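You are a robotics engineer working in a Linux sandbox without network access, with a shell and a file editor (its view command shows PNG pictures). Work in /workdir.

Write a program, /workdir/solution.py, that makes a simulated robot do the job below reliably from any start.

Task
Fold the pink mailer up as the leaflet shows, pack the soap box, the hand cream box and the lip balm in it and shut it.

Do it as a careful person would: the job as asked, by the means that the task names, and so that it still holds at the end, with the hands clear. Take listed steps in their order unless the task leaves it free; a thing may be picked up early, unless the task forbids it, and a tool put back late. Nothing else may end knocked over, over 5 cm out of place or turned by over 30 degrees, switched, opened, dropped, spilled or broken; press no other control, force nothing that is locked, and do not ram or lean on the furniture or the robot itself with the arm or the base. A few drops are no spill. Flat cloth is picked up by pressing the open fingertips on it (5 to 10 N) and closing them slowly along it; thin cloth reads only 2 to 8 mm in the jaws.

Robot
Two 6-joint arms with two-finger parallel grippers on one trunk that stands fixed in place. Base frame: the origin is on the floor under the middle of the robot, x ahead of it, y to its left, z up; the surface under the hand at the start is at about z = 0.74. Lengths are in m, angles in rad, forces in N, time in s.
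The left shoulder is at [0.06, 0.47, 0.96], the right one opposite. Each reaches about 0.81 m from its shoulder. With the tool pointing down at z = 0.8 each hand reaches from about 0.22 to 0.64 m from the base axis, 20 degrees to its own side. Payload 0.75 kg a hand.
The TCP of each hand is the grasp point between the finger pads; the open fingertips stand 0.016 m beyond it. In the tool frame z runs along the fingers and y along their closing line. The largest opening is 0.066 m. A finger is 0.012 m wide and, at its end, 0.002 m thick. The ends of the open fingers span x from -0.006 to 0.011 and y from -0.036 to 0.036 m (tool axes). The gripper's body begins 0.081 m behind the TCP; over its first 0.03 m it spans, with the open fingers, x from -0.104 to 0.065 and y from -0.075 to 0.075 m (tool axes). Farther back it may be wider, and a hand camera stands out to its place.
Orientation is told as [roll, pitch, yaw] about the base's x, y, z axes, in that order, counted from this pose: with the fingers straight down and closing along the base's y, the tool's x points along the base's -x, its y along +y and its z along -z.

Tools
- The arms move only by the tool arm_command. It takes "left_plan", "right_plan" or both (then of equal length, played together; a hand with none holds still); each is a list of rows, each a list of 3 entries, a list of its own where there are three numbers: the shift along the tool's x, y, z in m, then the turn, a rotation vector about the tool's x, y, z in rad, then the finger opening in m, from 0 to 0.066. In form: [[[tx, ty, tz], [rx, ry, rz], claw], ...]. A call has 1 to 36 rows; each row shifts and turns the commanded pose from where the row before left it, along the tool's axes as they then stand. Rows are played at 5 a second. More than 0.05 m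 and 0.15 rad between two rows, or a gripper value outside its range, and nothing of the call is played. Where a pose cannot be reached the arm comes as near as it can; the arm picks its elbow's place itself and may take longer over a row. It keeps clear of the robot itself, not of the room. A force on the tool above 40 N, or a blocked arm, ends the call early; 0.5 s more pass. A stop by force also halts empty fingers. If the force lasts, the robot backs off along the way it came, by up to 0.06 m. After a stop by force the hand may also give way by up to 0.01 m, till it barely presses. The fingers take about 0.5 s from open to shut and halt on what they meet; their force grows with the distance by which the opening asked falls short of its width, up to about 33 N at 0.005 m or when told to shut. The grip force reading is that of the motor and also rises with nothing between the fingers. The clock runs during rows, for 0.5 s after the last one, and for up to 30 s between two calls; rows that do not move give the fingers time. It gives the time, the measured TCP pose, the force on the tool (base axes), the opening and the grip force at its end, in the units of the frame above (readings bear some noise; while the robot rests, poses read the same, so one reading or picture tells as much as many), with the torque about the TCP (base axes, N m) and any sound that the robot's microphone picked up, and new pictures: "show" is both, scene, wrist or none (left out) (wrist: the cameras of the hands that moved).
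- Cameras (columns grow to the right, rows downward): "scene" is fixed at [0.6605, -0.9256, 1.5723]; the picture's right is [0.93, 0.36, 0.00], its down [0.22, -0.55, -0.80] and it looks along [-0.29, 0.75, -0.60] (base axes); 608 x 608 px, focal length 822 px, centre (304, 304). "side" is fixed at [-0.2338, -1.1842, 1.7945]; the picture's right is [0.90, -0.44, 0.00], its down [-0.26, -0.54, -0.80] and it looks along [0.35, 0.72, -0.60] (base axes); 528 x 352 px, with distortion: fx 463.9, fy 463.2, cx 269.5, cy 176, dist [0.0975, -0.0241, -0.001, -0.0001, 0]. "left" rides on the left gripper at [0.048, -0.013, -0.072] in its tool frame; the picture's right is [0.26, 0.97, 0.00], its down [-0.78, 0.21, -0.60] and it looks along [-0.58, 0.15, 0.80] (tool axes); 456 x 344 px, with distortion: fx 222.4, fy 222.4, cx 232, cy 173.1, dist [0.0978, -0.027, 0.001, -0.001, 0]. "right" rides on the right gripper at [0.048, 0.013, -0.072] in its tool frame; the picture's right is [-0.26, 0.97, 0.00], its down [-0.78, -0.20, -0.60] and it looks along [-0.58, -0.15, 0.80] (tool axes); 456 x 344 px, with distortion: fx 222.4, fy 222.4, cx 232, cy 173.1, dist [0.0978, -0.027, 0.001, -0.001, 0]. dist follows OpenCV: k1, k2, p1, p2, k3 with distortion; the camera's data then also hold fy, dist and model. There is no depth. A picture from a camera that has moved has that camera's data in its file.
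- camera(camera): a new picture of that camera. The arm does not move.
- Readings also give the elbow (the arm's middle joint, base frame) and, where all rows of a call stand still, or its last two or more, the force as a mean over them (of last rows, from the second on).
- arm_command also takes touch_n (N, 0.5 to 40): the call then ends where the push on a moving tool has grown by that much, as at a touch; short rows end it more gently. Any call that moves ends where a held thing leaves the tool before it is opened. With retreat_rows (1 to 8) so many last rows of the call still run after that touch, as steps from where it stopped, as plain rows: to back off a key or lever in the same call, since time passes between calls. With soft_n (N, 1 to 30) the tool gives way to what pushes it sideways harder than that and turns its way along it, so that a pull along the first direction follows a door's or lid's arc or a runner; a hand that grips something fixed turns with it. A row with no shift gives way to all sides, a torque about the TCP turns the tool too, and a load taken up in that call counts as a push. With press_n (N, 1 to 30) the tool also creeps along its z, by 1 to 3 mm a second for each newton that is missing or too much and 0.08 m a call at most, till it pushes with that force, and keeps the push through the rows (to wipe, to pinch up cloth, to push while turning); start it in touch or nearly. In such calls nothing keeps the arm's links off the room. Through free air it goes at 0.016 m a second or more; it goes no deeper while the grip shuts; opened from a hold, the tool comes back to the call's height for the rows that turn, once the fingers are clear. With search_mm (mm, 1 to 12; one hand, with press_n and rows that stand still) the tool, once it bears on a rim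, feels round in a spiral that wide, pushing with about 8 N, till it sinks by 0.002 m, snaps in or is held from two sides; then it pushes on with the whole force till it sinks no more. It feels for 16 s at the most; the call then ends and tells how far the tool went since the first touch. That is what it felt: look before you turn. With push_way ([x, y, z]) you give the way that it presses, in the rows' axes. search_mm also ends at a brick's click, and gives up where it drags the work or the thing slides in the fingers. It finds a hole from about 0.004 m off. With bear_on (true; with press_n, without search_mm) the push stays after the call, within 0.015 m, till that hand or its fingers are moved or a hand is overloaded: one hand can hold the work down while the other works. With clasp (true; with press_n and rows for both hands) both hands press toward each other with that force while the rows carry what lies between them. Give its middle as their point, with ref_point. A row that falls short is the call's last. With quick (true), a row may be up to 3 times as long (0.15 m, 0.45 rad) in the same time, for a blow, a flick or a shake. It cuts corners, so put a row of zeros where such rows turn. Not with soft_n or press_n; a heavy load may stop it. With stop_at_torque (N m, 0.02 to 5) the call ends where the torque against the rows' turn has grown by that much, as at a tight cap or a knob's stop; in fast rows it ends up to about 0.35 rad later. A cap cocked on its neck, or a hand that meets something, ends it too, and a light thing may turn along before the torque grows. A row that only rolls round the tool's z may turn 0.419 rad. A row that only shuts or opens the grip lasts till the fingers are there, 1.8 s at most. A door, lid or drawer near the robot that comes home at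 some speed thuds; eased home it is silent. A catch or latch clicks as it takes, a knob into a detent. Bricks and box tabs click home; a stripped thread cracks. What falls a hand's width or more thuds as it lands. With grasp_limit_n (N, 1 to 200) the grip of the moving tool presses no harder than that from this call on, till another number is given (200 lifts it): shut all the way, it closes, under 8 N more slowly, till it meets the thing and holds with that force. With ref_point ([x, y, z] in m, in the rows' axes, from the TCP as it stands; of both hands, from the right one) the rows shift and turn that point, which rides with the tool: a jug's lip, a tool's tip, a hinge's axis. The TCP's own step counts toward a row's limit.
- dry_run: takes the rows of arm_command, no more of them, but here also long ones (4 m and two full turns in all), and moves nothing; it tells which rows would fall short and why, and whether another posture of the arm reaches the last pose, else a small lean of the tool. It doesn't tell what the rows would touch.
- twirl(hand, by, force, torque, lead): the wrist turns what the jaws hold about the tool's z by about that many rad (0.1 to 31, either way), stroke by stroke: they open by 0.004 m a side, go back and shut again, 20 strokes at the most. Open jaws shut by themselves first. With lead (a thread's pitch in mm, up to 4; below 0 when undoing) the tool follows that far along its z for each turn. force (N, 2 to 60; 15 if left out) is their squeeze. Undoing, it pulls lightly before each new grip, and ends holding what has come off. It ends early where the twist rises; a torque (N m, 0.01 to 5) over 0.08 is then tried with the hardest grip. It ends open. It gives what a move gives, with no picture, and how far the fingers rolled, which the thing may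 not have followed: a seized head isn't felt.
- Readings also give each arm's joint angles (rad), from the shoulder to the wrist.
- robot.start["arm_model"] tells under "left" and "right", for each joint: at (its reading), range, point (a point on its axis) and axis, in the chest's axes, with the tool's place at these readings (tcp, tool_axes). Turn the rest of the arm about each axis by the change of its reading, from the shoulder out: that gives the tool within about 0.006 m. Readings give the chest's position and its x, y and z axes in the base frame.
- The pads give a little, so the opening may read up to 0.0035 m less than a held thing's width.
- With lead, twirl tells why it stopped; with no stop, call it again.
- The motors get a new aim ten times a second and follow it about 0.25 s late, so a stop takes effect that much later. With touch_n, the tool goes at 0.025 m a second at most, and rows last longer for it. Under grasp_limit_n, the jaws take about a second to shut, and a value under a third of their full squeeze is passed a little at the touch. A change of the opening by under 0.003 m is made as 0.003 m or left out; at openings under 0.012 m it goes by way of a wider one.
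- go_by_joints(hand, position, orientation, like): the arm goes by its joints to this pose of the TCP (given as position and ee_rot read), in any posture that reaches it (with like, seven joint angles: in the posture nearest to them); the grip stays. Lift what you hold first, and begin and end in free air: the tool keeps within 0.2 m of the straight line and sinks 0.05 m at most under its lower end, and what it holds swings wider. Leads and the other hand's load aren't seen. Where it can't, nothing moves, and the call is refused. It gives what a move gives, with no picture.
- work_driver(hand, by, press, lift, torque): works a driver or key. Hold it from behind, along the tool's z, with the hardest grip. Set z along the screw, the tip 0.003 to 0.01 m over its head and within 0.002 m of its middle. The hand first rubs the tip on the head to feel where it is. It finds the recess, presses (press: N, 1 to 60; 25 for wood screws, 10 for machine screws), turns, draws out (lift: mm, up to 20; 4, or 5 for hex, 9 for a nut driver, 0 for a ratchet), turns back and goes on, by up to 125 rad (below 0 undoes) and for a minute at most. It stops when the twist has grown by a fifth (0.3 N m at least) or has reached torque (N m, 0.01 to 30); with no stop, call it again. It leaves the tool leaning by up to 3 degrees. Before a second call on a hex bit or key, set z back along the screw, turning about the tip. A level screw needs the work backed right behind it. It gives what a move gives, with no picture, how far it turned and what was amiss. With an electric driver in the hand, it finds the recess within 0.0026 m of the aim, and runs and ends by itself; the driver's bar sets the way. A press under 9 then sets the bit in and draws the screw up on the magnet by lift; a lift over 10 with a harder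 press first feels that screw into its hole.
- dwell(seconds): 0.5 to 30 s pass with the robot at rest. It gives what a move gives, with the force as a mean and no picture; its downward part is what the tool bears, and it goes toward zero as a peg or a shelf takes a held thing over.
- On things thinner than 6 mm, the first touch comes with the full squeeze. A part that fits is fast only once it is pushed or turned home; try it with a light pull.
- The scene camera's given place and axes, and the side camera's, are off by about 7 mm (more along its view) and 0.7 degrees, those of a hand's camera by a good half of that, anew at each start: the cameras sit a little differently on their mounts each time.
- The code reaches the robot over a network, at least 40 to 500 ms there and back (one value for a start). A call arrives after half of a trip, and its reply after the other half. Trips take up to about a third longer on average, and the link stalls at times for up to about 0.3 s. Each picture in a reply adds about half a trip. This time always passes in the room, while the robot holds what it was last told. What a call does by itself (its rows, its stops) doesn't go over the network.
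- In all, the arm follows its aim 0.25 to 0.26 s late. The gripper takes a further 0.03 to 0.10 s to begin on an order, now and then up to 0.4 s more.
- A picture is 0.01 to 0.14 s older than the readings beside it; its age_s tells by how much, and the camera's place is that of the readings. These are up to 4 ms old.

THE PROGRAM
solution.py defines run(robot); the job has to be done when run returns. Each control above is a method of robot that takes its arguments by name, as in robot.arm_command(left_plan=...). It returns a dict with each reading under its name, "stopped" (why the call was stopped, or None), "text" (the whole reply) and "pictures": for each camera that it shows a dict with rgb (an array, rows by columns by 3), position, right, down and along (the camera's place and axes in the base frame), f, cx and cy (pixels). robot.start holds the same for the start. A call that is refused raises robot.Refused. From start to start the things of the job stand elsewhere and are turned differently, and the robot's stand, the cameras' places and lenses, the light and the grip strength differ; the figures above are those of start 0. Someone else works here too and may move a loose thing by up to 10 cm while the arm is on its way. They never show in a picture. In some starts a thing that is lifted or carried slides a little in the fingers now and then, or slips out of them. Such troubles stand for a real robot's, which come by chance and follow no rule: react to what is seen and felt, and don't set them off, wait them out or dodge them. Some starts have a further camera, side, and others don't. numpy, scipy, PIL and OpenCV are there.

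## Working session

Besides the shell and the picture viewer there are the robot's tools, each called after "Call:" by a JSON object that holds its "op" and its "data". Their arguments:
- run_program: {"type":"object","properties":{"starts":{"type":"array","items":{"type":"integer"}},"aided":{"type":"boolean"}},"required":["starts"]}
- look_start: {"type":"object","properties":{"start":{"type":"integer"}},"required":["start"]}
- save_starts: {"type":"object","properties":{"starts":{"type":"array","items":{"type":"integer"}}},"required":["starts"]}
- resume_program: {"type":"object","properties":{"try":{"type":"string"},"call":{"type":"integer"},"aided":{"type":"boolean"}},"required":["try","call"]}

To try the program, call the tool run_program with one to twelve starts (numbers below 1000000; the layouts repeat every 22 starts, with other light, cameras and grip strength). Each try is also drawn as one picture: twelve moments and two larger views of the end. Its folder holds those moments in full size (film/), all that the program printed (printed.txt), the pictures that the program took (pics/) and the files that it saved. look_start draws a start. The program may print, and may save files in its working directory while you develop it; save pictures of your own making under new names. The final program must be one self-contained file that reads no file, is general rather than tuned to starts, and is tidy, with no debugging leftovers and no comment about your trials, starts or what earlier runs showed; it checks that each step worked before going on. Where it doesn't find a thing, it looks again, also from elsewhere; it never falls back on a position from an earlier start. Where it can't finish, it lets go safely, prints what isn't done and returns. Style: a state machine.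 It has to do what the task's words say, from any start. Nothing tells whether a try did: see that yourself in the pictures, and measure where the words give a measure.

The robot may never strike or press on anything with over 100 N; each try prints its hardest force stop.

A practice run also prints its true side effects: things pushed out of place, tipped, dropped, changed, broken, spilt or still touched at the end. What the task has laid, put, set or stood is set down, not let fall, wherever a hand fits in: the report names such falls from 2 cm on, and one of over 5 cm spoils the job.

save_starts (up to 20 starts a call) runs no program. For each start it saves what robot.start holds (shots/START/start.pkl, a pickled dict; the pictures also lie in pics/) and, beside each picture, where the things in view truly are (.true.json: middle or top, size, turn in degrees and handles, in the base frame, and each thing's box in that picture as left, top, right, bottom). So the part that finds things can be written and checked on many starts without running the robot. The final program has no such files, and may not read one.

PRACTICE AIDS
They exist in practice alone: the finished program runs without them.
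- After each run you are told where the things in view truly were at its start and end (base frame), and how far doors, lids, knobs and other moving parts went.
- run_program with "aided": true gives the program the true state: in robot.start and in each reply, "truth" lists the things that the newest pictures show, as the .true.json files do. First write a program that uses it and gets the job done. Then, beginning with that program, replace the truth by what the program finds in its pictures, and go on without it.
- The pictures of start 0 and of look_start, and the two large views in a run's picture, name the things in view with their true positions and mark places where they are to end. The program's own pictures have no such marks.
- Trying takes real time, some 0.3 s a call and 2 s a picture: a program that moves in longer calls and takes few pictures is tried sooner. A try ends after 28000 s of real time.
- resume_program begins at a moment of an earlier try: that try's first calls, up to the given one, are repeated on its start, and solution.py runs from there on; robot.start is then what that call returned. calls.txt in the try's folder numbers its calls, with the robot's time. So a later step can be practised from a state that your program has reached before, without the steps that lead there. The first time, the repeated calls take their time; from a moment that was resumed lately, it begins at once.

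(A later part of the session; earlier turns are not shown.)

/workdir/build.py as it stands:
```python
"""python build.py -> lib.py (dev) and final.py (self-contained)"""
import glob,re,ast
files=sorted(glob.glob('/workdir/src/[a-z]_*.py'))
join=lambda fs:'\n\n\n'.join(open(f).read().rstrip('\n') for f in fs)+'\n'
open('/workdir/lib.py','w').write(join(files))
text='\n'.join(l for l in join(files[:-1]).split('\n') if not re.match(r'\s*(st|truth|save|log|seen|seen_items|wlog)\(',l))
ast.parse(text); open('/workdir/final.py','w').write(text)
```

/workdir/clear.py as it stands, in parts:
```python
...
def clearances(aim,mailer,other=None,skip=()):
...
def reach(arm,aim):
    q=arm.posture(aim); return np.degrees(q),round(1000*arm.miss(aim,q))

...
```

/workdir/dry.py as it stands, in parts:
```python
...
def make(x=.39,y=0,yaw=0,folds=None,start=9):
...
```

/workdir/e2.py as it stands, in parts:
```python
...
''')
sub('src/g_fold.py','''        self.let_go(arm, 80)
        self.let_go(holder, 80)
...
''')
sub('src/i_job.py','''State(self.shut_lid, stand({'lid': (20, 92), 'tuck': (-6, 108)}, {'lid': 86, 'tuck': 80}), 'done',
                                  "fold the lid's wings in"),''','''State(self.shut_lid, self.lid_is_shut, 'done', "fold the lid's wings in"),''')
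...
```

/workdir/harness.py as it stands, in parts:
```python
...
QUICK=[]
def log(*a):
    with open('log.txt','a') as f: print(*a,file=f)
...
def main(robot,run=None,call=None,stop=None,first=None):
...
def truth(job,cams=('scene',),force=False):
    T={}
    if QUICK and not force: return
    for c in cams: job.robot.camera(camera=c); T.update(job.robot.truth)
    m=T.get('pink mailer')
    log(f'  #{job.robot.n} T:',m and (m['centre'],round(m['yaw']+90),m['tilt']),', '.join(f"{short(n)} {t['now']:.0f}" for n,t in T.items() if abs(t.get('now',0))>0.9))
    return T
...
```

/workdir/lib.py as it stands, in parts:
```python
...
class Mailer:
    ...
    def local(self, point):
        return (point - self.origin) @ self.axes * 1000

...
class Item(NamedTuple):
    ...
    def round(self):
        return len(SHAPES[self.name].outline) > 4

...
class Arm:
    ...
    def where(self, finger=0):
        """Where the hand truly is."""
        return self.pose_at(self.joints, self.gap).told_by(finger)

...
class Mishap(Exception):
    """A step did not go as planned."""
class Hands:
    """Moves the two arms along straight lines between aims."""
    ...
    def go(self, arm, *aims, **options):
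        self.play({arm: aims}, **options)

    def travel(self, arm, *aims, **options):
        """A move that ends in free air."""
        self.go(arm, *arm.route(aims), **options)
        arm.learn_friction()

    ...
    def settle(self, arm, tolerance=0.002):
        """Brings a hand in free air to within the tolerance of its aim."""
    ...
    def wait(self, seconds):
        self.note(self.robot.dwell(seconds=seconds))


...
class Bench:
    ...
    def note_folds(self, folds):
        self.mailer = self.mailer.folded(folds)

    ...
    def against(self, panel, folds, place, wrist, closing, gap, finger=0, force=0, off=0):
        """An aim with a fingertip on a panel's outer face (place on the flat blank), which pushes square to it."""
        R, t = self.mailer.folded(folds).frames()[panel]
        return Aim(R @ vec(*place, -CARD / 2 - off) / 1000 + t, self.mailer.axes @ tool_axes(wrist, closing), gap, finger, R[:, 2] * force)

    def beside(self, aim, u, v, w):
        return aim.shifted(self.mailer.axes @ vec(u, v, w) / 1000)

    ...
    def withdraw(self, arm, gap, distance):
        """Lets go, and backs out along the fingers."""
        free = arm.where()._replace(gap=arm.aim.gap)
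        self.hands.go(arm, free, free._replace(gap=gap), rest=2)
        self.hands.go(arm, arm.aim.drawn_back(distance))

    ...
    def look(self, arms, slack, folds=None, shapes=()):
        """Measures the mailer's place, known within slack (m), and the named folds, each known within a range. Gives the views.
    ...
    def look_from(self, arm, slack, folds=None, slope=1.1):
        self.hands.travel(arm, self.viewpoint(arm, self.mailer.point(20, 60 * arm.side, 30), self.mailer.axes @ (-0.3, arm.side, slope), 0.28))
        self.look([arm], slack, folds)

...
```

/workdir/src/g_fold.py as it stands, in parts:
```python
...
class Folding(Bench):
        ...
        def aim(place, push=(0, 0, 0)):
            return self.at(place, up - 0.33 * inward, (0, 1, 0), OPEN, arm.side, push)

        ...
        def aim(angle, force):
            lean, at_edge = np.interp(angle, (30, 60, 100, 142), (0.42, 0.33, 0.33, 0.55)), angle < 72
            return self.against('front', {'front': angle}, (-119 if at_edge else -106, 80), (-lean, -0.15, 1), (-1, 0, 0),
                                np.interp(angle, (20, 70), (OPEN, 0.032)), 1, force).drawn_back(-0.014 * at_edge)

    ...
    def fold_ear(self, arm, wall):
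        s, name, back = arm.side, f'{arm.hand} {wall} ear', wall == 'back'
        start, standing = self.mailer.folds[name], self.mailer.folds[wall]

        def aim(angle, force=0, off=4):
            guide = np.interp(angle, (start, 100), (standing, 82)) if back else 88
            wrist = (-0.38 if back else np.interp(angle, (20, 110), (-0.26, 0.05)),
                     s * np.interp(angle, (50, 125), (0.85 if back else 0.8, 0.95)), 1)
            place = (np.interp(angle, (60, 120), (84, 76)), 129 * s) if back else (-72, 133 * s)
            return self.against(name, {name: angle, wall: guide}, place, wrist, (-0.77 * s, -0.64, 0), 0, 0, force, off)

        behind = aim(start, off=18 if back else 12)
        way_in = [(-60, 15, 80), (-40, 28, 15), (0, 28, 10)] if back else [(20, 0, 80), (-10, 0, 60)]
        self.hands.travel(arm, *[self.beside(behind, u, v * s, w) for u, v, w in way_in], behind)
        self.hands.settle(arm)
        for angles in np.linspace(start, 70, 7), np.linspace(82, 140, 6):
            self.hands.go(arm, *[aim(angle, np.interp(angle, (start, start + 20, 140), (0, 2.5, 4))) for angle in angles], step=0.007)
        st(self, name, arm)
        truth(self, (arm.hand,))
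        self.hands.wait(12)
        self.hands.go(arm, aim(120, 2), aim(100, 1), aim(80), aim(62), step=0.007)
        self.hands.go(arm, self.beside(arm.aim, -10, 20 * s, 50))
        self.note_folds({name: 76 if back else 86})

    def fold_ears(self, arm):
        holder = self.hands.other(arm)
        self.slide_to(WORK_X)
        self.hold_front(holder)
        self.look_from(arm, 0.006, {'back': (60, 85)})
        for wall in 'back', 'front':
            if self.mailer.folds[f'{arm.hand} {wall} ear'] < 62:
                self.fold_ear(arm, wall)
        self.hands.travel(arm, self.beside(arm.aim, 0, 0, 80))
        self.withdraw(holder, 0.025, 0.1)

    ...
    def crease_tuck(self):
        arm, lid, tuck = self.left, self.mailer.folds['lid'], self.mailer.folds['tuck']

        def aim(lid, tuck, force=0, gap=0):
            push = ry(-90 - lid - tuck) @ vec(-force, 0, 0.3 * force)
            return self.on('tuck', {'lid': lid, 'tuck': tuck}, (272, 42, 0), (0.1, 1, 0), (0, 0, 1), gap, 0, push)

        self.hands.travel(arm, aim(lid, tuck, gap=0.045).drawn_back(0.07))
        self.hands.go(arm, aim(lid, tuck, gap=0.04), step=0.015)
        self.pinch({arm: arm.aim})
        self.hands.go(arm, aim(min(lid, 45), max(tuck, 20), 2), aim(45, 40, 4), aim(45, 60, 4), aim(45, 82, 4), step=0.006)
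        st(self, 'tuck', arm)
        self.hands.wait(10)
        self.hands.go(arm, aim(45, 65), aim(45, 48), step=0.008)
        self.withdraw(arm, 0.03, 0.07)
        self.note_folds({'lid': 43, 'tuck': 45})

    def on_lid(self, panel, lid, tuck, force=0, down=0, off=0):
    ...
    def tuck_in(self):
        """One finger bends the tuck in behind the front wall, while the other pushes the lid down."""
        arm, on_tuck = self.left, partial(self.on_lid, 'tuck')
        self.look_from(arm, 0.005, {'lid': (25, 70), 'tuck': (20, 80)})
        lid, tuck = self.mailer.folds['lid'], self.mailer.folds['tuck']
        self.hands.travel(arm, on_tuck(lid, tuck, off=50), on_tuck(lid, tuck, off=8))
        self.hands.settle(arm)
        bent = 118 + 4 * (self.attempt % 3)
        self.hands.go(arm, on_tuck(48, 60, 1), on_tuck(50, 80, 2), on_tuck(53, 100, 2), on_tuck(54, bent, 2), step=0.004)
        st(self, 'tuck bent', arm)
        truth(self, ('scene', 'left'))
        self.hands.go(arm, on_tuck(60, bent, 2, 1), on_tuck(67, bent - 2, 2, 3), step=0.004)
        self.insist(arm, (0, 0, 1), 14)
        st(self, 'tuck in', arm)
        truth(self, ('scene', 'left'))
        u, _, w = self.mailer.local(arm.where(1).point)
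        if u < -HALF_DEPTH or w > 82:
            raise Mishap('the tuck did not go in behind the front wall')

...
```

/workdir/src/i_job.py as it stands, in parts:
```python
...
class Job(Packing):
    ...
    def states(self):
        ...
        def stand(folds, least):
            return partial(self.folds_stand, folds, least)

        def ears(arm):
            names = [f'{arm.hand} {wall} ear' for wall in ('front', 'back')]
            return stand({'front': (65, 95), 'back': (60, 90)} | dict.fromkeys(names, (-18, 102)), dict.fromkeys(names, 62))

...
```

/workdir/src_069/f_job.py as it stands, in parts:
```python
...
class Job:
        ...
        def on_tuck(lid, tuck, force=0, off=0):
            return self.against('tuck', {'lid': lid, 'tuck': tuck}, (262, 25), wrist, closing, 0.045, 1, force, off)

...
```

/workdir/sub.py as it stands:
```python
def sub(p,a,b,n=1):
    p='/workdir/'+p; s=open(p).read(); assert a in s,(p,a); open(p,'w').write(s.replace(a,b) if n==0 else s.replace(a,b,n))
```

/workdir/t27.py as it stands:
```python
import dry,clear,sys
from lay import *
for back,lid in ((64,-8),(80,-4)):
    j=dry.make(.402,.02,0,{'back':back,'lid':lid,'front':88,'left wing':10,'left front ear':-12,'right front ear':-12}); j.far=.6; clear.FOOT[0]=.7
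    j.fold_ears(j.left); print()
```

View /workdir/v/a.png

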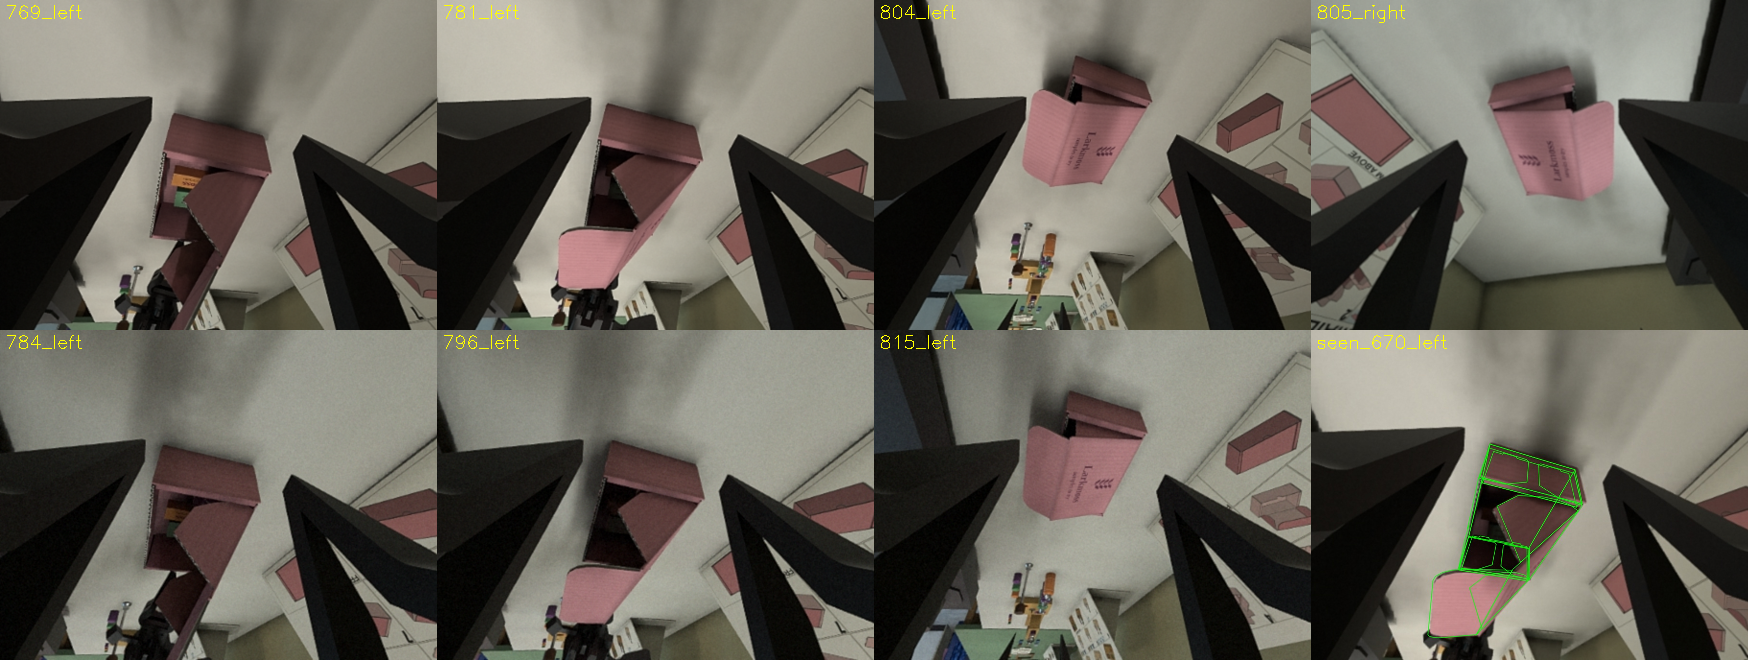

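```bash
cd /workdir && cp -r src src_085 && cat > e1.py <<'EOF'
import sys; sys.path.insert(0,'/workdir')
from sub import sub
g='src/g_fold.py'
sub(g,"""            place = (np.interp(angle, (60, 120), (84, 76)), 129 * s) if back else (-72, 133 * s)
""","""            place = (np.interp(angle, (60, 120), (max(84, 120 - 0.55 * standing), 76)), np.interp(angle, (0, 45), (134, 129)) * s) if back else (-72, 133 * s)
""")
sub(g,"""        behind = aim(start, off=18 if back else 12)
        way_in = [(-60, 15, 80), (-40, 28, 15), (0, 28, 10)] if back else [(20, 0, 80), (-10, 0, 60)]
        self.hands.travel(arm, *[self.beside(behind, u, v * s, w) for u, v, w in way_in], behind)
        self.hands.settle(arm)
""","""        behind = aim(start, off=21 if back else 12)
        way_in = [(-60, 25, 80), (-40, 42, 15), (3, 40, 6)] if back else [(20, 0, 80), (-10, 0, 60)]
        self.hands.travel(arm, *[self.beside(behind, u, v * s, w) for u, v, w in way_in])
        self.hands.travel(arm, behind, step=0.012)
        st(self, 'behind', arm)
        self.hands.settle(arm)
""")
sub(g,"self.look_from(arm, 0.006, {'back': (60, 85)})","self.look_from(arm, 0.006, {'back': (55, 84)})")
sub('src/i_job.py',"stand({'front': (65, 95), 'back': (60, 90)}","stand({'front': (65, 95), 'back': (36, 90)}")
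sub(g,"(272, 42, 0), (0.1, 1, 0)","(272, 54, 0), (0.1, 1, 0)")
sub(g,"""        self.hands.go(arm, aim(min(lid, 45), max(tuck, 20), 2), aim(45, 40, 4), aim(45, 60, 4), aim(45, 82, 4), step=0.006)
        st(self, 'tuck', arm)
        self.hands.wait(10)
        self.hands.go(arm, aim(45, 65), aim(45, 48), step=0.008)
        self.withdraw(arm, 0.03, 0.07)
        self.note_folds({'lid': 43, 'tuck': 45})
""","""        self.hands.go(arm, aim(min(lid, 45), max(tuck, 20), 2), *[aim(40, angle, 4) for angle in (45, 62, 78, 92)], step=0.006)
        st(self, 'tuck', arm)
        truth(self, ('scene', 'left'))
        self.hands.wait(15)
        self.hands.go(arm, aim(40, 72), aim(40, 55), step=0.008)
        self.withdraw(arm, 0.03, 0.07)
        self.note_folds({'lid': 38, 'tuck': 52})
""")
sub(g,"""        self.hands.go(arm, on_tuck(48, 60, 1), on_tuck(50, 80, 2), on_tuck(53, 100, 2), on_tuck(54, bent, 2), step=0.004)
        st(self, 'tuck bent', arm)
        truth(self, ('scene', 'left'))
""","""        steps = (lid, tuck, 0), ((lid + 60) / 2, tuck + 3, 0.5), (59, tuck + 12, 1), (60, 76, 1.5), (57, 90, 2), (53, 104, 2), (54, bent, 2)
        self.hands.go(arm, *[on_tuck(*step) for step in steps], step=0.004)
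        st(self, 'tuck bent', arm)
        self.look([arm], 0.003, {'lid': (48, 72), 'tuck': (95, 120)}, shapes=[{'lid': 54, 'tuck': 112}, {'lid': 64, 'tuck': 85}, {'lid': 69, 'tuck': 52}])
        if self.mailer.folds['tuck'] < 98:
            raise Mishap('the fingertip slid off the tuck')
""")
sub(g,'''"""One finger bends the tuck in behind the front wall, while the other pushes the lid down."""''',
'''"""One finger bends the tuck in behind the front wall, while the other pushes the lid down.

        The lid is bent first: unless its crease pushes back, the fingertip slides up the tuck instead of bending it.
        """''')
EOF
python e1.py && python build.py && cat t23.py && python t27.py 2>&1 | grep -v "front -1\|front 5" | cut -c1-150; python t23.py | cut -c1-170
```

```text
import dry,sys
from dry import *
F={'front':88,'back':90,'lid':-8,'left wing':10,'right wing':0}|{f'{h} {w}':90 for h in SIDE for w in('front ear','back ear','outer','top','inner')}
for x in .387,:
  print('wings',x); j=make(x,.02,0,F,7); j.look_around(); j.fold_wings(); j.look_around(); j.shut_lid(); j.look_around()
fold_ear:1343 l  [ 26.  39. 105.  90.  26.  71.]  f+|L.back ear -1
fold_ear:1347 l  [ 32.  32. 115. 104.  24.  61.]  f+tip|L.back ear -1, f+|L.back ear -1, f-|L.back ear -1, f-tip|L.back ear -1
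fold_ear:1347 l  [ 36.  37. 110. 109.  24.  59.]  f+|L.back ear 3
fold_ear:1351 l  [ 32.  32. 115. 102.  24.  62.]  f+|L.back ear -1, f-|L.back ear 6
fold_ear:1343 l  [ 40.  27. 134. 128.  25.  41.]  f-|L.front ear -1
fold_ear:1347 l  [ 33.  32. 118.  87.  30.  77.]  f-tip|L.front ear -1, f-|L.front ear -1, f+|L.front ear 1
fold_ear:1347 l  [ 36.  37. 110.  82.  36.  86.]  f+|L.front ear 4
fold_ear:1351 l  [ 33.  32. 120.  90.  29.  74.]  f+|L.front ear 5, f-|L.front ear 6

fold_ear:1343 l  [ 26.  37. 107.  89.  26.  71.]  f+|L.back ear 1, cam|L.wing 3
fold_ear:1347 l  [ 33.  33. 116. 106.  24.  59.]  f+tip|L.back ear -1, f+|L.back ear -1, f-tip|L.back ear -1, f-|L.back ear -1
fold_ear:1347 l  [ 36.  37. 110. 109.  24.  59.]  f+|L.back ear 3
fold_ear:1351 l  [ 32.  32. 116. 104.  24.  60.]  f+|L.back ear 0
fold_ear:1343 l  [ 40.  27. 134. 128.  25.  41.]  f-|L.front ear -1
fold_ear:1347 l  [ 33.  32. 118.  87.  30.  77.]  f-tip|L.front ear -1, f-|L.front ear -1, f+|L.front ear 1
fold_ear:1347 l  [ 36.  37. 110.  82.  36.  86.]  f+|L.front ear 4
fold_ear:1351 l  [ 33.  32. 120.  90.  29.  74.]  f+|L.front ear 5, f-|L.front ear 6

wings 0.387
set_box:1163 l  [  54.   32.   99.  -17.   42. -114.]  f+|L.front ear -1, f-|L.front ear -1, f+tip|L.front ear -1, f-tip|L.front ear -1, f+|L.inner -1
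set_box:1165 l  [  53.   33.   96.  -16.   43. -116.]  f+|L.front ear -1, f-|L.front ear -1, f+tip|L.front ear -1, f-tip|L.front ear -1, f+|L.inner -1
withdraw:1039 l  [  53.   33.   96.  -16.   43. -116.]  f+tip|L.front ear -1, f-tip|L.front ear -1, f+|L.front ear -1, f-|L.front ear -1, f+|L.inner -1
pinch:1031 l  [ 34.  36.  71.  16.  70. -50.]  f+tip|L.wing -2, f-tip|L.wing -2, f+|L.wing -1, f-|L.wing -1
pinch:1031 r  [ 37.  44.  57.  17.  77. -56.]  f+|R.wing -1, f-|R.wing -1, f+tip|R.wing -1, f-tip|R.wing -1
fold_wings:1534 l  [  69.   38.  119. -113.   63.  163.]  f+tip|L.wing -2, f-tip|L.wing -2, f+|L.wing -1, f-|L.wing -1
fold_wings:1534 r  [  71.   41.  110. -108.   62.  156.]  f+tip|R.wing -2, f-tip|R.wing -2, f+|R.wing -1, f-|R.wing -1
fold_wings:1539 l  [ 71.  40. 111. -97.  65. 150.]  f+tip|L.wing -1, f+|L.wing -1, f-tip|L.wing -1, f-|L.wing -1
fold_wings:1540 l  [ 71.  40. 111. -97.  65. 150.]  f+tip|L.wing -1, f-tip|L.wing -1, f+|L.wing -1, f-|L.wing -1
withdraw:1039 r  [  71.   41.  110. -108.   62.  156.]  f-tip|R.wing -1, f+tip|R.wing -1, f+|R.wing -0, f-|R.wing -0
leave:1520 r  [  78.   26.  127. -103.   66.  158.]  cam|platform 6
hold_wall:1452 r  [ 42.  29. 108.  63.  22. -17.]  f-tip|R.top -1
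withdraw:1039 l  [ 71.  40. 111. -97.  65. 150.]  f+tip|L.wing -1, f-tip|L.wing -1, f+|L.wing -1, f-|L.wing -1
leave:1520 l  [ 79.  25. 128. -92.  69. 151.]  cam|platform 9
withdraw:1039 r  [ 42.  29. 108.  63.  22. -17.]  f-tip|R.top -1
hold_wall:1452 r  [ 42.  29. 108.  63.  22. -17.]  f-tip|R.top -1
pinch:1031 l  [ 31.  28. 120. 118.  69.  -7.]  f+tip|tuck -1, f-tip|tuck -1, f+|tuck -1, f-|tuck -1
crease_tuck:1559 l  [  33.   44.  120.  127.   84. -119.]  f+tip|tuck -1, f-tip|tuck -1, f+|tuck -1, f-|tuck -1, f+|L.wing 3
crease_tuck:1563 l  [ 34.  36. 125. 128.  78. -80.]  f+tip|tuck -1, f-tip|tuck -1, f+|tuck -1, f-|tuck -1
tuck_in:1585 l  [ 56.  33.  83. -12.  51. 153.]  f-tip|lid -1, f+tip|tuck -1, f+|tuck 6Traceback (most recent call last):
  File "/workdir/t23.py", line 5, in <module>
    print('wings',x); j=make(x,.02,0,F,7); j.look_around(); j.fold_wings(); j.look_around(); j.shut_lid(); j.look_around()
                                                                                             ~~~~~~~~~~^^
  File "/workdir/lib.py", line 1606, in shut_lid
    self.tuck_in()
    ~~~~~~~~~~~~^^
  File "/workdir/lib.py", line 1589, in tuck_in
    raise Mishap('the fingertip slid off the tuck')
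lib.Mishap: the fingertip slid off the tuck
```

```bash
cd /workdir && cat > t35.py <<'EOF'
import dry,clear
from dry import *
for back,lid in ((45,-8),(60,-8),(71,-10),(78,-4)):
    j=dry.make(.402,.02,0,{'back':back,'lid':lid,'front':88,'left wing':10,'left front ear':-12,'right front ear':-12}); j.far=.6; clear.FOOT[0]=.62
    for wr in ((-.38,.85,1),(-.25,.85,1),(-.3,.7,1)):
      out=[]
      for off in 18,21,25,29:
        a=j.against('left back ear',{},(max(84,120-.55*back),134),wr,(-.77,-.64,0),0,0,0,off)
        c=clear.clearances(a,j.mailer)
        out.append(f"off{off} w{j.mailer.local(a.point)[2]:.0f} ear {min(v for k,v in c.items() if 'back ear' in k):.0f} wing {min(v for k,v in c.items() if 'wing' in k or 'lid' in k):.0f}")
      print(back,wr,' | '.join(out),'q6',clear.reach(j.left,a)[0][4].round())
EOF
python t35.py
```

```text
45 (-0.38, 0.85, 1) off18 w15 ear -1 wing 37 | off21 w13 ear -0 wing 37 | off25 w10 ear -1 wing 36 | off29 w7 ear -1 wing 34 q6 27.0
45 (-0.25, 0.85, 1) off18 w15 ear -1 wing 34 | off21 w13 ear 0 wing 32 | off25 w10 ear 0 wing 30 | off29 w7 ear 0 wing 28 q6 32.0
45 (-0.3, 0.7, 1) off18 w15 ear -1 wing 33 | off21 w13 ear 0 wing 31 | off25 w10 ear -1 wing 28 | off29 w7 ear -1 wing 25 q6 25.0
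60 (-0.38, 0.85, 1) off18 w18 ear -1 wing 26 | off21 w17 ear -1 wing 24 | off25 w15 ear -0 wing 22 | off29 w13 ear -0 wing 19 q6 26.0
60 (-0.25, 0.85, 1) off18 w18 ear -0 wing 20 | off21 w17 ear -1 wing 19 | off25 w15 ear -1 wing 17 | off29 w13 ear 3 wing 15 q6 32.0
60 (-0.3, 0.7, 1) off18 w18 ear -1 wing 16 | off21 w17 ear -1 wing 15 | off25 w15 ear -1 wing 13 | off29 w13 ear 0 wing 10 q6 25.0
71 (-0.38, 0.85, 1) off18 w21 ear -1 wing 17 | off21 w20 ear -1 wing 15 | off25 w19 ear 1 wing 13 | off29 w18 ear 2 wing 11 q6 26.0
71 (-0.25, 0.85, 1) off18 w21 ear -1 wing 12 | off21 w20 ear 1 wing 11 | off25 w19 ear 3 wing 10 | off29 w18 ear 5 wing 7 q6 32.0
71 (-0.3, 0.7, 1) off18 w21 ear -1 wing 8 | off21 w20 ear -1 wing 7 | off25 w19 ear 0 wing 3 | off29 w18 ear 2 wing 1 q6 25.0
78 (-0.38, 0.85, 1) off18 w24 ear -0 wing 7 | off21 w24 ear 0 wing 5 | off25 w23 ear 2 wing 3 | off29 w22 ear 5 wing 4 q6 26.0
78 (-0.25, 0.85, 1) off18 w24 ear 1 wing 4 | off21 w24 ear 2 wing 4 | off25 w23 ear 4 wing 2 | off29 w22 ear 7 wing -1 q6 32.0
78 (-0.3, 0.7, 1) off18 w24 ear -1 wing 1 | off21 w24 ear 0 wing -1 | off25 w23 ear 1 wing -1 | off29 w22 ear 4 wing 2 q6 25.0
```

```bash
cd /workdir && cat > e1.py <<'EOF'
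import sys; sys.path.insert(0,'/workdir')
from sub import sub
g='src/g_fold.py'
s=open(g).read()
a=s.index("        def aim(angle, force=0, off=4):\n            guide"); b=s.index("        behind = aim(start")
s=s[:a]+"""        def aim(angle, force=0, off=4):
            if back:
                guide = np.interp(angle, (start, 100), (standing, 82))
                lean = np.interp(guide, (45, 76), (-0.05, -0.38))
                u, v = np.interp(angle, (60, 120), (max(84, 120 - 0.55 * standing), 76)), np.interp(angle, (0, 45), (134, 129))
            else:
                guide, lean, u, v = 88, np.interp(angle, (20, 110), (-0.26, 0.05)), -72, 133
            wrist = (lean, s * np.interp(angle, (50, 125), (0.85 if back else 0.8, 0.95)), 1)
            return self.against(name, {name: angle, wall: guide}, (u, v * s), wrist, (-0.77 * s, -0.64, 0), 0, 0, force, off)

"""+s[b:]
open(g,'w').write(s)
sub(g,"off=21 if back","off=23 if back")
EOF
python e1.py && python build.py && sed -i 's/^for x in .387,:/_l=Job.tuck_in\nfor x in .387,:/; s/j.look_around(); j.fold_wings()/j.look=lambda *a,shapes=(),**k: shapes and j.note_folds(shapes[0]); j.look_around(); j.fold_wings()/' t23.py && python t23.py | tail -6 | cut -c1-170; python t27.py | grep -i "miss\|wing\|Q6"
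cat > solution.py <<'EOF'
import sys; sys.path.insert(0,'/workdir')
from harness import *
def run(robot):
    t=robot.start['time_s']
    if t<500: main(robot,'086_start120',247,stop=lambda j: 'ears' not in j.state or j.tries[j.state]>=2)
    elif t<600: main(robot,'086_start120',290,stop=lambda j: 'ears' not in j.state or j.tries[j.state]>=3)
    else: main(robot,'086_start103',646,stop=lambda j: j.tries[j.state]>=2)
EOF
```

```text
crease_tuck:1566 l  [ 34.  36. 125. 128.  78. -80.]  f+tip|tuck -1, f-tip|tuck -1, f+|tuck -1, f-|tuck -1
tuck_in:1588 l  [ 56.  33.  83. -12.  51. 153.]  f-tip|lid -1, f+tip|tuck -1, f+|tuck 6
tuck_in:1593 l  [ 57.  34.  85. -13.  48. 155.]  f+|tuck 3
bear:993 l  [ 54.  38.  81.   1.  55. 143.]  f-|lid -1
withdraw:1039 r  [ 42.  29. 108.  63.  22. -17.]  f-tip|R.top -1
let_go:1027 l  [ 54.  32.  75.   1.  67. 144.]  f-tip|lid -1, f-|lid -1
fold_ear:1346 l  [ 26.  38. 106.  89.  26.  71.]  f+|L.back ear 2, cam|L.wing 3
```

Call:
{"op": "resume_program", "data": {"try": "086_start120", "call": 247, "aided": true}}

```text
start 120: the program ran to its end; ended at 631 s after 89 calls; force stops 0; side effects: none; picture: runs/087_start120/film.png
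truly, at the start (base frame, m): pink mailer middle [0.366, -0.082, 0.741], turned -68.0 degrees; soap box middle [0.434, -0.366, 0.748], turned -6.0 degrees; pink mailer inside top [0.37, -0.081, 0.743], turned -68.0 degrees; hand cream box middle [0.558, -0.224, 0.748], turned -140.0 degrees; lip balm middle [0.571, 0.208, 0.748], turned -119.0 degrees; pink mailer left outer wall middle [0.317, 0.038, 0.741], turned to -0.0 degrees (shut 90.0, open 0.0); pink mailer left back ear middle [0.401, 0.061, 0.741], turned to 0.0 degrees (shut 90.0, open 0.0); pink mailer left wall top middle [0.304, 0.071, 0.741], turned to 0.0 degrees (shut 90.0, open 0.0); pink mailer left inner wall middle [0.292, 0.103, 0.741], turned to 0.0 degrees (shut 90.0, open 0.0); caddy handle middle [0.425, -0.455, 0.812], turned 180.0 degrees; pink mailer right wall top middle [0.428, -0.235, 0.741], turned to 0.0 degrees (shut 90.0, open 0.0); pink mailer right inner wall middle [0.44, -0.267, 0.741], turned to 0.0 degrees (shut 90.0, open 0.0); pink mailer right outer wall middle [0.415, -0.203, 0.741], turned to -0.0 degrees (shut 90.0, open 0.0); pink mailer left front ear middle [0.241, -0.003, 0.741], turned to -0.0 degrees (shut 90.0, open 0.0); pink mailer right front ear middle [0.33, -0.226, 0.741], turned to -0.0 degrees (shut 90.0, open 0.0); pink mailer back wall middle [0.448, -0.049, 0.741], turned to -0.0 degrees (shut 90.0, open 0.0)
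truly, at the end (base frame, m): pink mailer middle [0.402, 0.019, 0.741], turned -89.0 degrees; soap box middle [0.434, -0.366, 0.748], turned -6.0 degrees; pink mailer inside top [0.406, 0.019, 0.743], turned -89.0 degrees; hand cream box middle [0.558, -0.224, 0.748], turned -140.0 degrees; lip balm middle [0.546, 0.303, 0.748], turned -118.0 degrees; pink mailer left lid wing middle [0.509, 0.13, 0.848], turned to 9.4 degrees (shut 90.0, open 0.0); pink mailer right lid wing middle [0.514, -0.09, 0.847], turned to 1.1 degrees (shut 90.0, open 0.0); pink mailer right front ear middle [0.371, -0.078, 0.773], turned to 86.5 degrees (shut 90.0, open 0.0); pink mailer left front ear middle [0.369, 0.114, 0.773], turned to 88.7 degrees (shut 90.0, open 0.0); pink mailer right back ear middle [0.45, -0.08, 0.779], turned to 80.0 degrees (shut 90.0, open 0.0); pink mailer left back ear middle [0.447, 0.117, 0.779], turned to 84.6 degrees (shut 90.0, open 0.0); pink mailer right wall top middle [0.404, -0.146, 0.742], turned to 0.2 degrees (shut 90.0, open 0.0); pink mailer right inner wall middle [0.404, -0.18, 0.742], turned to -0.0 degrees (shut 90.0, open 0.0); pink mailer left wall top middle [0.4, 0.184, 0.742], turned to 1.1 degrees (shut 90.0, open 0.0); pink mailer right outer wall middle [0.403, -0.111, 0.742], turned to 0.4 degrees (shut 90.0, open 0.0); pink mailer left inner wall middle [0.4, 0.218, 0.743], turned to 0.3 degrees (shut 90.0, open 0.0)
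truly, parts that move: pink mailer left outer wall turns from 90 (shut) to 0 (open) degrees: -0 at the start, -0.6 to 1.4 on the way, 0.3 at the end; pink mailer left back ear turns from 90 (shut) to 0 (open) degrees: 0 at the start, -4.9 to 142 on the way, 84.6 at the end; pink mailer left wall top turns from 90 (shut) to 0 (open) degrees: 0 at the start, 0 to 1.2 on the way, 1.1 at the end; pink mailer left inner wall turns from 90 (shut) to 0 (open) degrees: 0 at the start, 0 to 0.3 on the way, 0.3 at the end; pink mailer right wall top turns from 90 (shut) to 0 (open) degrees: 0 at the start, 0 to 0.2 on the way, 0.2 at the end; pink mailer right inner wall turns from 90 (shut) to 0 (open) degrees: 0 at the start, 0 to 0 on the way, -0 at the end; pink mailer right outer wall turns from 90 (shut) to 0 (open) degrees: -0 at the start, -0 to 1.5 on the way, 0.4 at the end; pink mailer left front ear turns from 90 (shut) to 0 (open) degrees: -0 at the start, -27.2 to 149.1 on the way, 88.7 at the end
```

Call:
{"op": "resume_program", "data": {"try": "086_start103", "call": 646, "aided": true}}

```text
start 103: the program ran to its end; ended at 1464 s after 58 calls; force stops 0; side effects: none; picture: runs/088_start103/film.png
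truly, at the start (base frame, m): pink mailer middle [0.332, 0.022, 0.741], turned -100.0 degrees; soap box middle [0.489, -0.23, 0.748], turned -61.0 degrees; pink mailer inside top [0.336, 0.021, 0.743], turned -100.0 degrees; hand cream box middle [0.32, -0.329, 0.748], turned 170.0 degrees; lip balm middle [0.343, 0.357, 0.748], turned -38.0 degrees; pink mailer right inner wall middle [0.297, -0.174, 0.741], turned to 0.0 degrees (shut 90.0, open 0.0); pink mailer right back ear middle [0.396, -0.112, 0.741], turned to 0.0 degrees (shut 90.0, open 0.0); pink mailer right wall top middle [0.303, -0.141, 0.741], turned to 0.0 degrees (shut 90.0, open 0.0); pink mailer right outer wall middle [0.309, -0.106, 0.741], turned to -0.0 degrees (shut 90.0, open 0.0); caddy handle middle [0.325, -0.405, 0.812], turned 180.0 degrees; pink mailer right lid wing middle [0.485, -0.118, 0.741], turned to 0.0 degrees (shut 90.0, open 0.0); pink mailer right front ear middle [0.226, -0.081, 0.741], turned to -0.0 degrees (shut 90.0, open 0.0); pink mailer back wall middle [0.419, 0.006, 0.741], turned to -0.0 degrees (shut 90.0, open 0.0); pink mailer front wall middle [0.246, 0.037, 0.741], turned to 0.0 degrees (shut 90.0, open 0.0); pink mailer lid middle [0.504, -0.01, 0.741], turned to -0.0 degrees (shut 90.0, open 0.0); pink mailer left front ear middle [0.269, 0.155, 0.741], turned to -0.0 degrees (shut 90.0, open 0.0)
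truly, at the end (base frame, m): pink mailer middle [0.407, 0.019, 0.741], turned -92.0 degrees; caddy handle middle [0.325, -0.405, 0.812], turned 180.0 degrees; orange bottle middle [0.405, -0.465, 0.782], turned -90.0 degrees; pink mailer left wall top middle [0.411, 0.114, 0.805], turned to 86.6 degrees (shut 90.0, open 0.0); purple cap middle [0.295, -0.485, 0.754], turned 180.0 degrees; pink mailer left outer wall middle [0.411, 0.118, 0.773], turned to 89.6 degrees (shut 90.0, open 0.0); pink mailer left inner wall middle [0.411, 0.11, 0.774], turned to 92.7 degrees (shut 90.0, open 0.0); pink mailer right wall top middle [0.403, -0.076, 0.804], turned to 94.8 degrees (shut 90.0, open 0.0); pink mailer right outer wall middle [0.403, -0.079, 0.773], turned to 89.6 degrees (shut 90.0, open 0.0); pink mailer right lid wing middle [0.405, -0.069, 0.779], turned to 88.2 degrees (shut 90.0, open 0.0); purple bottle middle [0.405, -0.54, 0.782], turned -90.0 degrees; pink mailer right inner wall middle [0.403, -0.073, 0.773], turned to 85.3 degrees (shut 90.0, open 0.0); green cap middle [0.295, -0.555, 0.754], turned 180.0 degrees; pink mailer lid middle [0.408, 0.019, 0.802], turned to 91.5 degrees (shut 90.0, open 0.0); pink mailer front wall middle [0.35, 0.022, 0.773], turned to 89.4 degrees (shut 90.0, open 0.0); green bottle middle [0.405, -0.615, 0.782], turned -90.0 degrees
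truly, parts that move: pink mailer right inner wall turns from 90 (shut) to 0 (open) degrees: 0 at the start, 0 to 107.4 on the way, 85.3 at the end; pink mailer right back ear turns from 90 (shut) to 0 (open) degrees: 0 at the start, -8.1 to 131.6 on the way, 89.5 at the end; pink mailer right wall top turns from 90 (shut) to 0 (open) degrees: 0 at the start, 0 to 98.8 on the way, 94.8 at the end; pink mailer right outer wall turns from 90 (shut) to 0 (open) degrees: -0 at the start, -0 to 90.4 on the way, 89.6 at the end; pink mailer right lid wing turns from 90 (shut) to 0 (open) degrees: 0 at the start, 0 to 90.8 on the way, 88.2 at the end; pink mailer right front ear turns from 90 (shut) to 0 (open) degrees: -0 at the start, -22.9 to 147.1 on the way, 89.5 at the end; pink mailer back wall turns from 90 (shut) to 0 (open) degrees: -0 at the start, -0 to 114.7 on the way, 90.9 at the end; pink mailer front wall turns from 90 (shut) to 0 (open) degrees: 0 at the start, 0 to 146.2 on the way, 89.4 at the end
```

```bash
cd /workdir; grep -vE "land|borne" runs/087_start120/log.txt | sed 's/  */ /g' | cut -c1-150; grep -vE "land|borne" runs/088_start103/log.txt | sed 's/  */ /g' | cut -c1-190
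```

```text
== 247 fold the left ears (0) t=440
#254 pinched r tip [-57.9 -36.9 3.6] lag [0.9 1.3 0.3] F [0.7 1.2 2.9] gap 1.8
 #259 SEEN 0.398 0.015 0 share 0.92 n 1285 err -1 -4 0|
#262 behind l tip [ 90.5 133.8 20.6] lag [-1.9 0.1 -0.9] F [-2.1 2.7 2. ] gap 0.0
#266 left back ear l tip [36. 69. 30.4] lag [-2.5 3.4 -5.7] F [-1.8 1.9 1. ] gap 0.0
 #267 T: ([0.399, 0.018, 0.742], 0, 0) L.back ear 142, front 89, R.front ear -12, back 68, L.top 1, L.front ear -12, L.lid wing 9, lid -7
#272 behind l tip [-78.8 122.8 20.4] lag [ 0.4 6.2 -3.9] F [-1.2 0.9 1.9] gap 0.0
#277 left front ear l tip [-33.1 63.5 20.1] lag [ 4.5 5.9 -2. ] F [0.9 2.3 1.4] gap 0.0
 #278 T: ([0.399, 0.018, 0.742], 0, 0) L.front ear 149, front 89, L.back ear 85, R.front ear -12, L.top 1, back 68, R.back ear -1
 #291 SEEN 0.398 0.016 0 share 0.88 n 1656 err -2 -2 -1| back 70/? L.front ear 84/89 L.back ear 89/85
== 291 fold the right ears (0) t=533
#299 pinched l tip [-55.7 32.1 4.8] lag [-0.6 1.4 -2.3] F [-1.3 0.6 1.4] gap 1.8
 #304 SEEN 0.400 0.015 0 share 0.91 n 788 err -2 -3 -1|
#307 behind r tip [ 90.2 -132. 20.7] lag [-1.3 -1.9 -1.7] F [-2.1 -1.1 1.4] gap 0.0
#311 right back ear r tip [ 39.7 -74.7 26.7] lag [-6. 2.2 -2.2] F [-3.3 -2.5 1.3] gap 0.0
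 #312 T: ([0.401, 0.019, 0.742], 1, 0) R.back ear 134, front 88, L.front ear 89, back 66, R.front ear -12, R.lid wing 1, L.back ear 85
#317 behind r tip [ -74.1 -130.2 17.5] lag [-3.8 0.8 -1.2] F [-2.4 -1.9 1.6] gap 0.0
#321 right front ear r tip [-34.3 -64.3 17.9] lag [ 5.6 -5. 0.2] F [-0.9 -2.9 1.6] gap 0.0
 #322 T: ([0.401, 0.019, 0.742], 1, 0) R.front ear 144, front 88, L.front ear 89, R.back ear 80, L.back ear 85, back 66, L.top 1
 #335 SEEN 0.400 0.016 0 share 0.88 n 1649 err -2 -3 -1| back 67/? R.front ear 84/86 R.back ear 88/80
== 335 lift the right side (0) t=629
HALT
 #336 T: ([0.402, 0.019, 0.741], 1, 0) L.lid wing 9, R.lid wing 1, R.front ear 86, L.front ear 89, R.back ear 80, L.back ear 85, L.top 1
== 646 shut the lid (0) t=1314
 #650 SEEN 0.403 0.022 1 share 0.96 n 679 err -1 0 1|
 #658 SEEN 0.403 0.020 1 share 0.89 n 784 err -0 -2 1|
#661 pinched l tip [-28.5 51.9 188.5] lag [-1.8 2.1 0.7] F [-2.5 3. 1.7] gap 2.0
#662 tuck l tip [-32.5 53.8 134.4] lag [-11. 0.1 -12.3] F [-4.3 2. 6.8] gap 3.5
 #664 T: ([0.407, 0.02, 0.741], -2, 0) R.top 95, R.lid wing 86, R.outer 90, R.inner 85, R.front ear 90, L.lid wing 86, tuck flap 89, L.top 87, lid 34, L.inner 93, L.outer 90, R.back ear 90
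 #672 SEEN 0.407 0.018 -2 share 0.90 n 774 err -0 -1 0| lid 43/40 tuck 49/52
#678 tuck bent l tip [-39.5 23. 98.7] lag [ 2.8 2.3 -0.6] F [-5.6 4.4 2.1] gap 44.9
 #681 SEEN 0.407 0.020 -2 share 1.16 n 603 err -0 1 0| lid 61/59 tuck 112/112
#683 tuck in l tip [-45.5 21.9 74.9] lag [ 2.5 3.2 -1.4] F [-4.6 2. 8.5] gap 45.2
 #685 T: ([0.407, 0.019, 0.741], -2, 0) R.top 95, R.lid wing 88, tuck flap 113, lid 72, R.outer 90, R.inner 85, L.lid wing 89, front 90, L.top 87, L.front ear 90, L.inner 93, L.outer 90
#687 lid l tip [-3.4 27.9 63.3] lag [-0.3 0.5 0.5] F [-1.8 2.9 23.5] gap 65.5
 #697 SEEN 0.407 0.021 -2 share 0.88 n 1128 err 0 2 0| lid 94/92 tuck 90/88
 #701 SEEN 0.407 0.019 -2 share 0.90 n 952 lid 103/92
END done
 #704 T: None L.top 87, L.outer 90, L.inner 93, R.top 95, R.outer 90, R.lid wing 88, R.inner 85, lid 92, front 89, tuck flap 88
```

```bash
cd /workdir && cat > solution.py <<'EOF'
import sys,inspect; sys.path.insert(0,'/workdir')
from harness import *
import lib
J=[]; go=lib.Hands.go
def stepwise(self,arm,*aims,**k):
    if inspect.stack()[1].function=='tuck_in' and len(aims)>3:
        j=J[0]
        for i,a in enumerate(aims):
            if j.attempt==0: a=j.beside(a,30*(i<4),0,0)
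            go(self,arm,a,**k); j.robot.camera(camera='scene'); T=dict(j.robot.truth); j.robot.camera(camera='left'); T.update(j.robot.truth)
            log('   step',i,[T.get('pink mailer '+n,{}).get('now') for n in('lid','tuck flap')],j.mailer.local(arm.where(1).point),arm.force)
    else: go(self,arm,*aims,**k)
lib.Hands.go=stepwise
def run(robot):
    QUICK.append(1)
    main(robot,'086_start103',646,stop=lambda j: j.tries[j.state]>=3,first=J.append)
EOF
```

```text
(no output)
```

Call:
{"op": "resume_program", "data": {"try": "086_start103", "call": 646, "aided": true}}

```text
start 103: the program ran to its end; ended at 1598 s after 142 calls; force stops 0; side effects: none; picture: runs/089_start103/film.png
truly, at the start (base frame, m): pink mailer middle [0.332, 0.022, 0.741], turned -100.0 degrees; soap box middle [0.489, -0.23, 0.748], turned -61.0 degrees; pink mailer inside top [0.336, 0.021, 0.743], turned -100.0 degrees; hand cream box middle [0.32, -0.329, 0.748], turned 170.0 degrees; lip balm middle [0.343, 0.357, 0.748], turned -38.0 degrees; pink mailer right inner wall middle [0.297, -0.174, 0.741], turned to 0.0 degrees (shut 90.0, open 0.0); pink mailer right back ear middle [0.396, -0.112, 0.741], turned to 0.0 degrees (shut 90.0, open 0.0); pink mailer right wall top middle [0.303, -0.141, 0.741], turned to 0.0 degrees (shut 90.0, open 0.0); pink mailer right outer wall middle [0.309, -0.106, 0.741], turned to -0.0 degrees (shut 90.0, open 0.0); caddy handle middle [0.325, -0.405, 0.812], turned 180.0 degrees; pink mailer right lid wing middle [0.485, -0.118, 0.741], turned to 0.0 degrees (shut 90.0, open 0.0); pink mailer right front ear middle [0.226, -0.081, 0.741], turned to -0.0 degrees (shut 90.0, open 0.0); pink mailer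 back wall middle [0.419, 0.006, 0.741], turned to -0.0 degrees (shut 90.0, open 0.0); pink mailer front wall middle [0.246, 0.037, 0.741], turned to 0.0 degrees (shut 90.0, open 0.0); pink mailer lid middle [0.504, -0.01, 0.741], turned to -0.0 degrees (shut 90.0, open 0.0); pink mailer left front ear middle [0.269, 0.155, 0.741], turned to -0.0 degrees (shut 90.0, open 0.0)
truly, at the end (base frame, m): caddy handle middle [0.325, -0.405, 0.812], turned 180.0 degrees; orange bottle middle [0.405, -0.465, 0.782], turned -90.0 degrees; pink mailer left wall top middle [0.42, 0.112, 0.805], turned to 86.6 degrees (shut 90.0, open 0.0); purple cap middle [0.295, -0.485, 0.754], turned 180.0 degrees; pink mailer left outer wall middle [0.42, 0.115, 0.773], turned to 89.6 degrees (shut 90.0, open 0.0); pink mailer right wall top middle [0.402, -0.078, 0.804], turned to 94.9 degrees (shut 90.0, open 0.0); pink mailer left inner wall middle [0.419, 0.108, 0.774], turned to 92.8 degrees (shut 90.0, open 0.0); pink mailer right outer wall middle [0.402, -0.081, 0.773], turned to 89.6 degrees (shut 90.0, open 0.0); pink mailer right lid wing middle [0.404, -0.071, 0.779], turned to 88.7 degrees (shut 90.0, open 0.0); pink mailer right inner wall middle [0.403, -0.074, 0.773], turned to 84.7 degrees (shut 90.0, open 0.0); purple bottle middle [0.405, -0.54, 0.782], turned -90.0 degrees; green cap middle [0.295, -0.555, 0.754], turned 180.0 degrees; pink mailer lid middle [0.411, 0.017, 0.802], turned to 91.4 degrees (shut 90.0, open 0.0); pink mailer front wall middle [0.354, 0.022, 0.773], turned to 89.3 degrees (shut 90.0, open 0.0); green bottle middle [0.405, -0.615, 0.782], turned -90.0 degrees; pink mailer back wall middle [0.467, 0.012, 0.773], turned to 91.0 degrees (shut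 90.0, open 0.0)
truly, parts that move: pink mailer right inner wall turns from 90 (shut) to 0 (open) degrees: 0 at the start, 0 to 85.5 on the way, 84.7 at the end; pink mailer right back ear turns from 90 (shut) to 0 (open) degrees: 0 at the start, 0 to 0 on the way, 0 at the end; pink mailer right wall top turns from 90 (shut) to 0 (open) degrees: 0 at the start, 0 to 95 on the way, 94.9 at the end; pink mailer right outer wall turns from 90 (shut) to 0 (open) degrees: -0 at the start, -0 to 89.7 on the way, 89.6 at the end; pink mailer right lid wing turns from 90 (shut) to 0 (open) degrees: 0 at the start, 0 to 88.7 on the way, 88.7 at the end; pink mailer right front ear turns from 90 (shut) to 0 (open) degrees: -0 at the start, -0 to 89.5 on the way, 89.5 at the end; pink mailer back wall turns from 90 (shut) to 0 (open) degrees: -0 at the start, -0 to 91.2 on the way, 91 at the end; pink mailer front wall turns from 90 (shut) to 0 (open) degrees: 0 at the start, 0 to 89.6 on the way, 89.3 at the end
shut the lid: the fingertip slid off the tuck
```

```bash
cd /workdir && grep -vE "land|borne" runs/089_start103/log.txt | sed 's/  */ /g' | cut -c1-150
```

```text
== 646 shut the lid (0) t=1314
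 #650 SEEN 0.403 0.022 1 share 0.96 n 658 err -1 0 1|
 #658 SEEN 0.403 0.020 1 share 0.90 n 780 err -0 -2 -0| lid 36/33
#661 pinched l tip [-27.7 51.8 190.4] lag [-2. 2.3 -0.7] F [-0.8 1.9 0.1] gap 2.0
#662 tuck l tip [-38.1 53.6 127.4] lag [-5.6 0.4 -5.5] F [-5.1 3.1 3.4] gap 2.7
 #670 SEEN 0.406 0.019 -1 share 0.94 n 787 err 0 -1 1| lid 42/39 tuck 50/52
 step 0 [38.4, 70.1] [-27.1 18.6 149.9] [-5.6 3.4 3.6]
 step 1 [48.9, 80.7] [-36.6 18.8 131.9] [-4.1 1.6 5.6]
 step 2 [63.6, 87.5] [-45.9 19.2 106.4] [-6.1 1.2 5.3]
 step 3 [70.5, 88.6] [-46.4 17.7 95.6] [-7.5 4.4 4.1]
 step 4 [69.5, 64.3] [-53.8 22.8 97.7] [ 0. -3.5 0.9]
 step 5 [68.5, 68.2] [-51.5 21.9 100.8] [-5.9 5. 3.8]
 step 6 [70.2, 83.6] [-46.3 20.6 96.9] [-8.6 5.2 3.8]
#696 tuck bent l tip [-46.3 20.6 96.9] lag [8.8 4.7 1.2] F [-8.6 5.2 3.8] gap 46.4
 #699 SEEN 0.409 0.019 -3 share 1.20 n 609 err 0 -0 -0| lid 70/70 tuck 84/84 R.inner 90/85
MISHAP the fingertip slid off the tuck
 #711 SEEN 0.408 0.020 -3 share 1.00 n 1326 err -1 1 0| lid 53/51 tuck 53/52 R.inner 90/85
== 711 fold the lid's wings in (1) t=1435
 #717 SEEN 0.408 0.020 -3 share 0.97 n 1236 err -1 1 0| L.wing 83/88 R.inner 90/85 R.wing 84/88
== 717 shut the lid (1) t=1443
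 #721 SEEN 0.408 0.019 -3 share 1.04 n 616 err -1 -0 0| L.wing 83/88 R.inner 90/85
 #729 SEEN 0.408 0.018 -3 share 1.01 n 787 err -0 0 0| L.wing 83/88 R.inner 90/85
#732 pinched l tip [-66.9 51.2 122.8] lag [-3.5 2.8 -2. ] F [-1.5 1.5 1.6] gap 2.0
#733 tuck l tip [-39.7 51.3 126.5] lag [-4. 2.7 -4.8] F [-4.9 2. 1.3] gap 2.7
 #741 SEEN 0.410 0.017 -4 share 0.90 n 806 err 0 -0 1| lid 45/42 tuck 50/51 R.inner 90/85
 step 0 [42.5, 58.4] [-51.1 23.4 142.8] [-0.1 -0.2 2. ]
 step 1 [50.5, 61.3] [-59.1 23.2 126.5] [-0.2 -1. 0.7]
 step 2 [57.2, 67.4] [-64. 24. 107.8] [-0.8 0. 2.5]
 step 3 [61.9, 72.2] [-62.8 23.4 97.9] [-3.9 3. 2.2]
 step 4 [61.5, 80.3] [-56.3 21.6 99.3] [-4.7 3.2 1.7]
 step 5 [59.1, 93.3] [-46.9 21.4 103.3] [-6.7 5.3 2.2]
 step 6 [58.9, 114.9] [-36.8 22. 99.3] [-6. 4.5 2.4]
#764 tuck bent l tip [-36.8 22. 99.3] lag [ 2.4 3.2 -1.6] F [-6. 4.5 2.4] gap 44.9
 #767 SEEN 0.412 0.017 -5 share 1.23 n 668 err 1 -0 0| lid 59/59 tuck 112/115 L.wing 83/88 R.inner 90/85
#769 tuck in l tip [-42.7 21. 75.7] lag [ 2.1 4.3 -3.3] F [-5. 1.7 9.5] gap 45.2
#771 lid l tip [-2.9 25.9 67.5] lag [ 0.1 0.4 -0. ] F [-1. -0.6 19.7] gap 65.9
 #781 SEEN 0.411 0.018 -5 share 0.87 n 1222 err 0 1 0| lid 103/91 tuck 90/88 L.wing 83/89 R.inner 90/85 R.wing 84/89
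 #785 SEEN 0.411 0.016 -5 share 0.86 n 901 lid 103/91 L.wing 83/89 R.inner 90/85 R.wing 84/89
END done
 #788 T: None L.top 87, L.outer 90, R.top 95, L.inner 93, R.outer 90, R.lid wing 89, R.inner 85, lid 91, front 89, tuck flap 88, back 91
```

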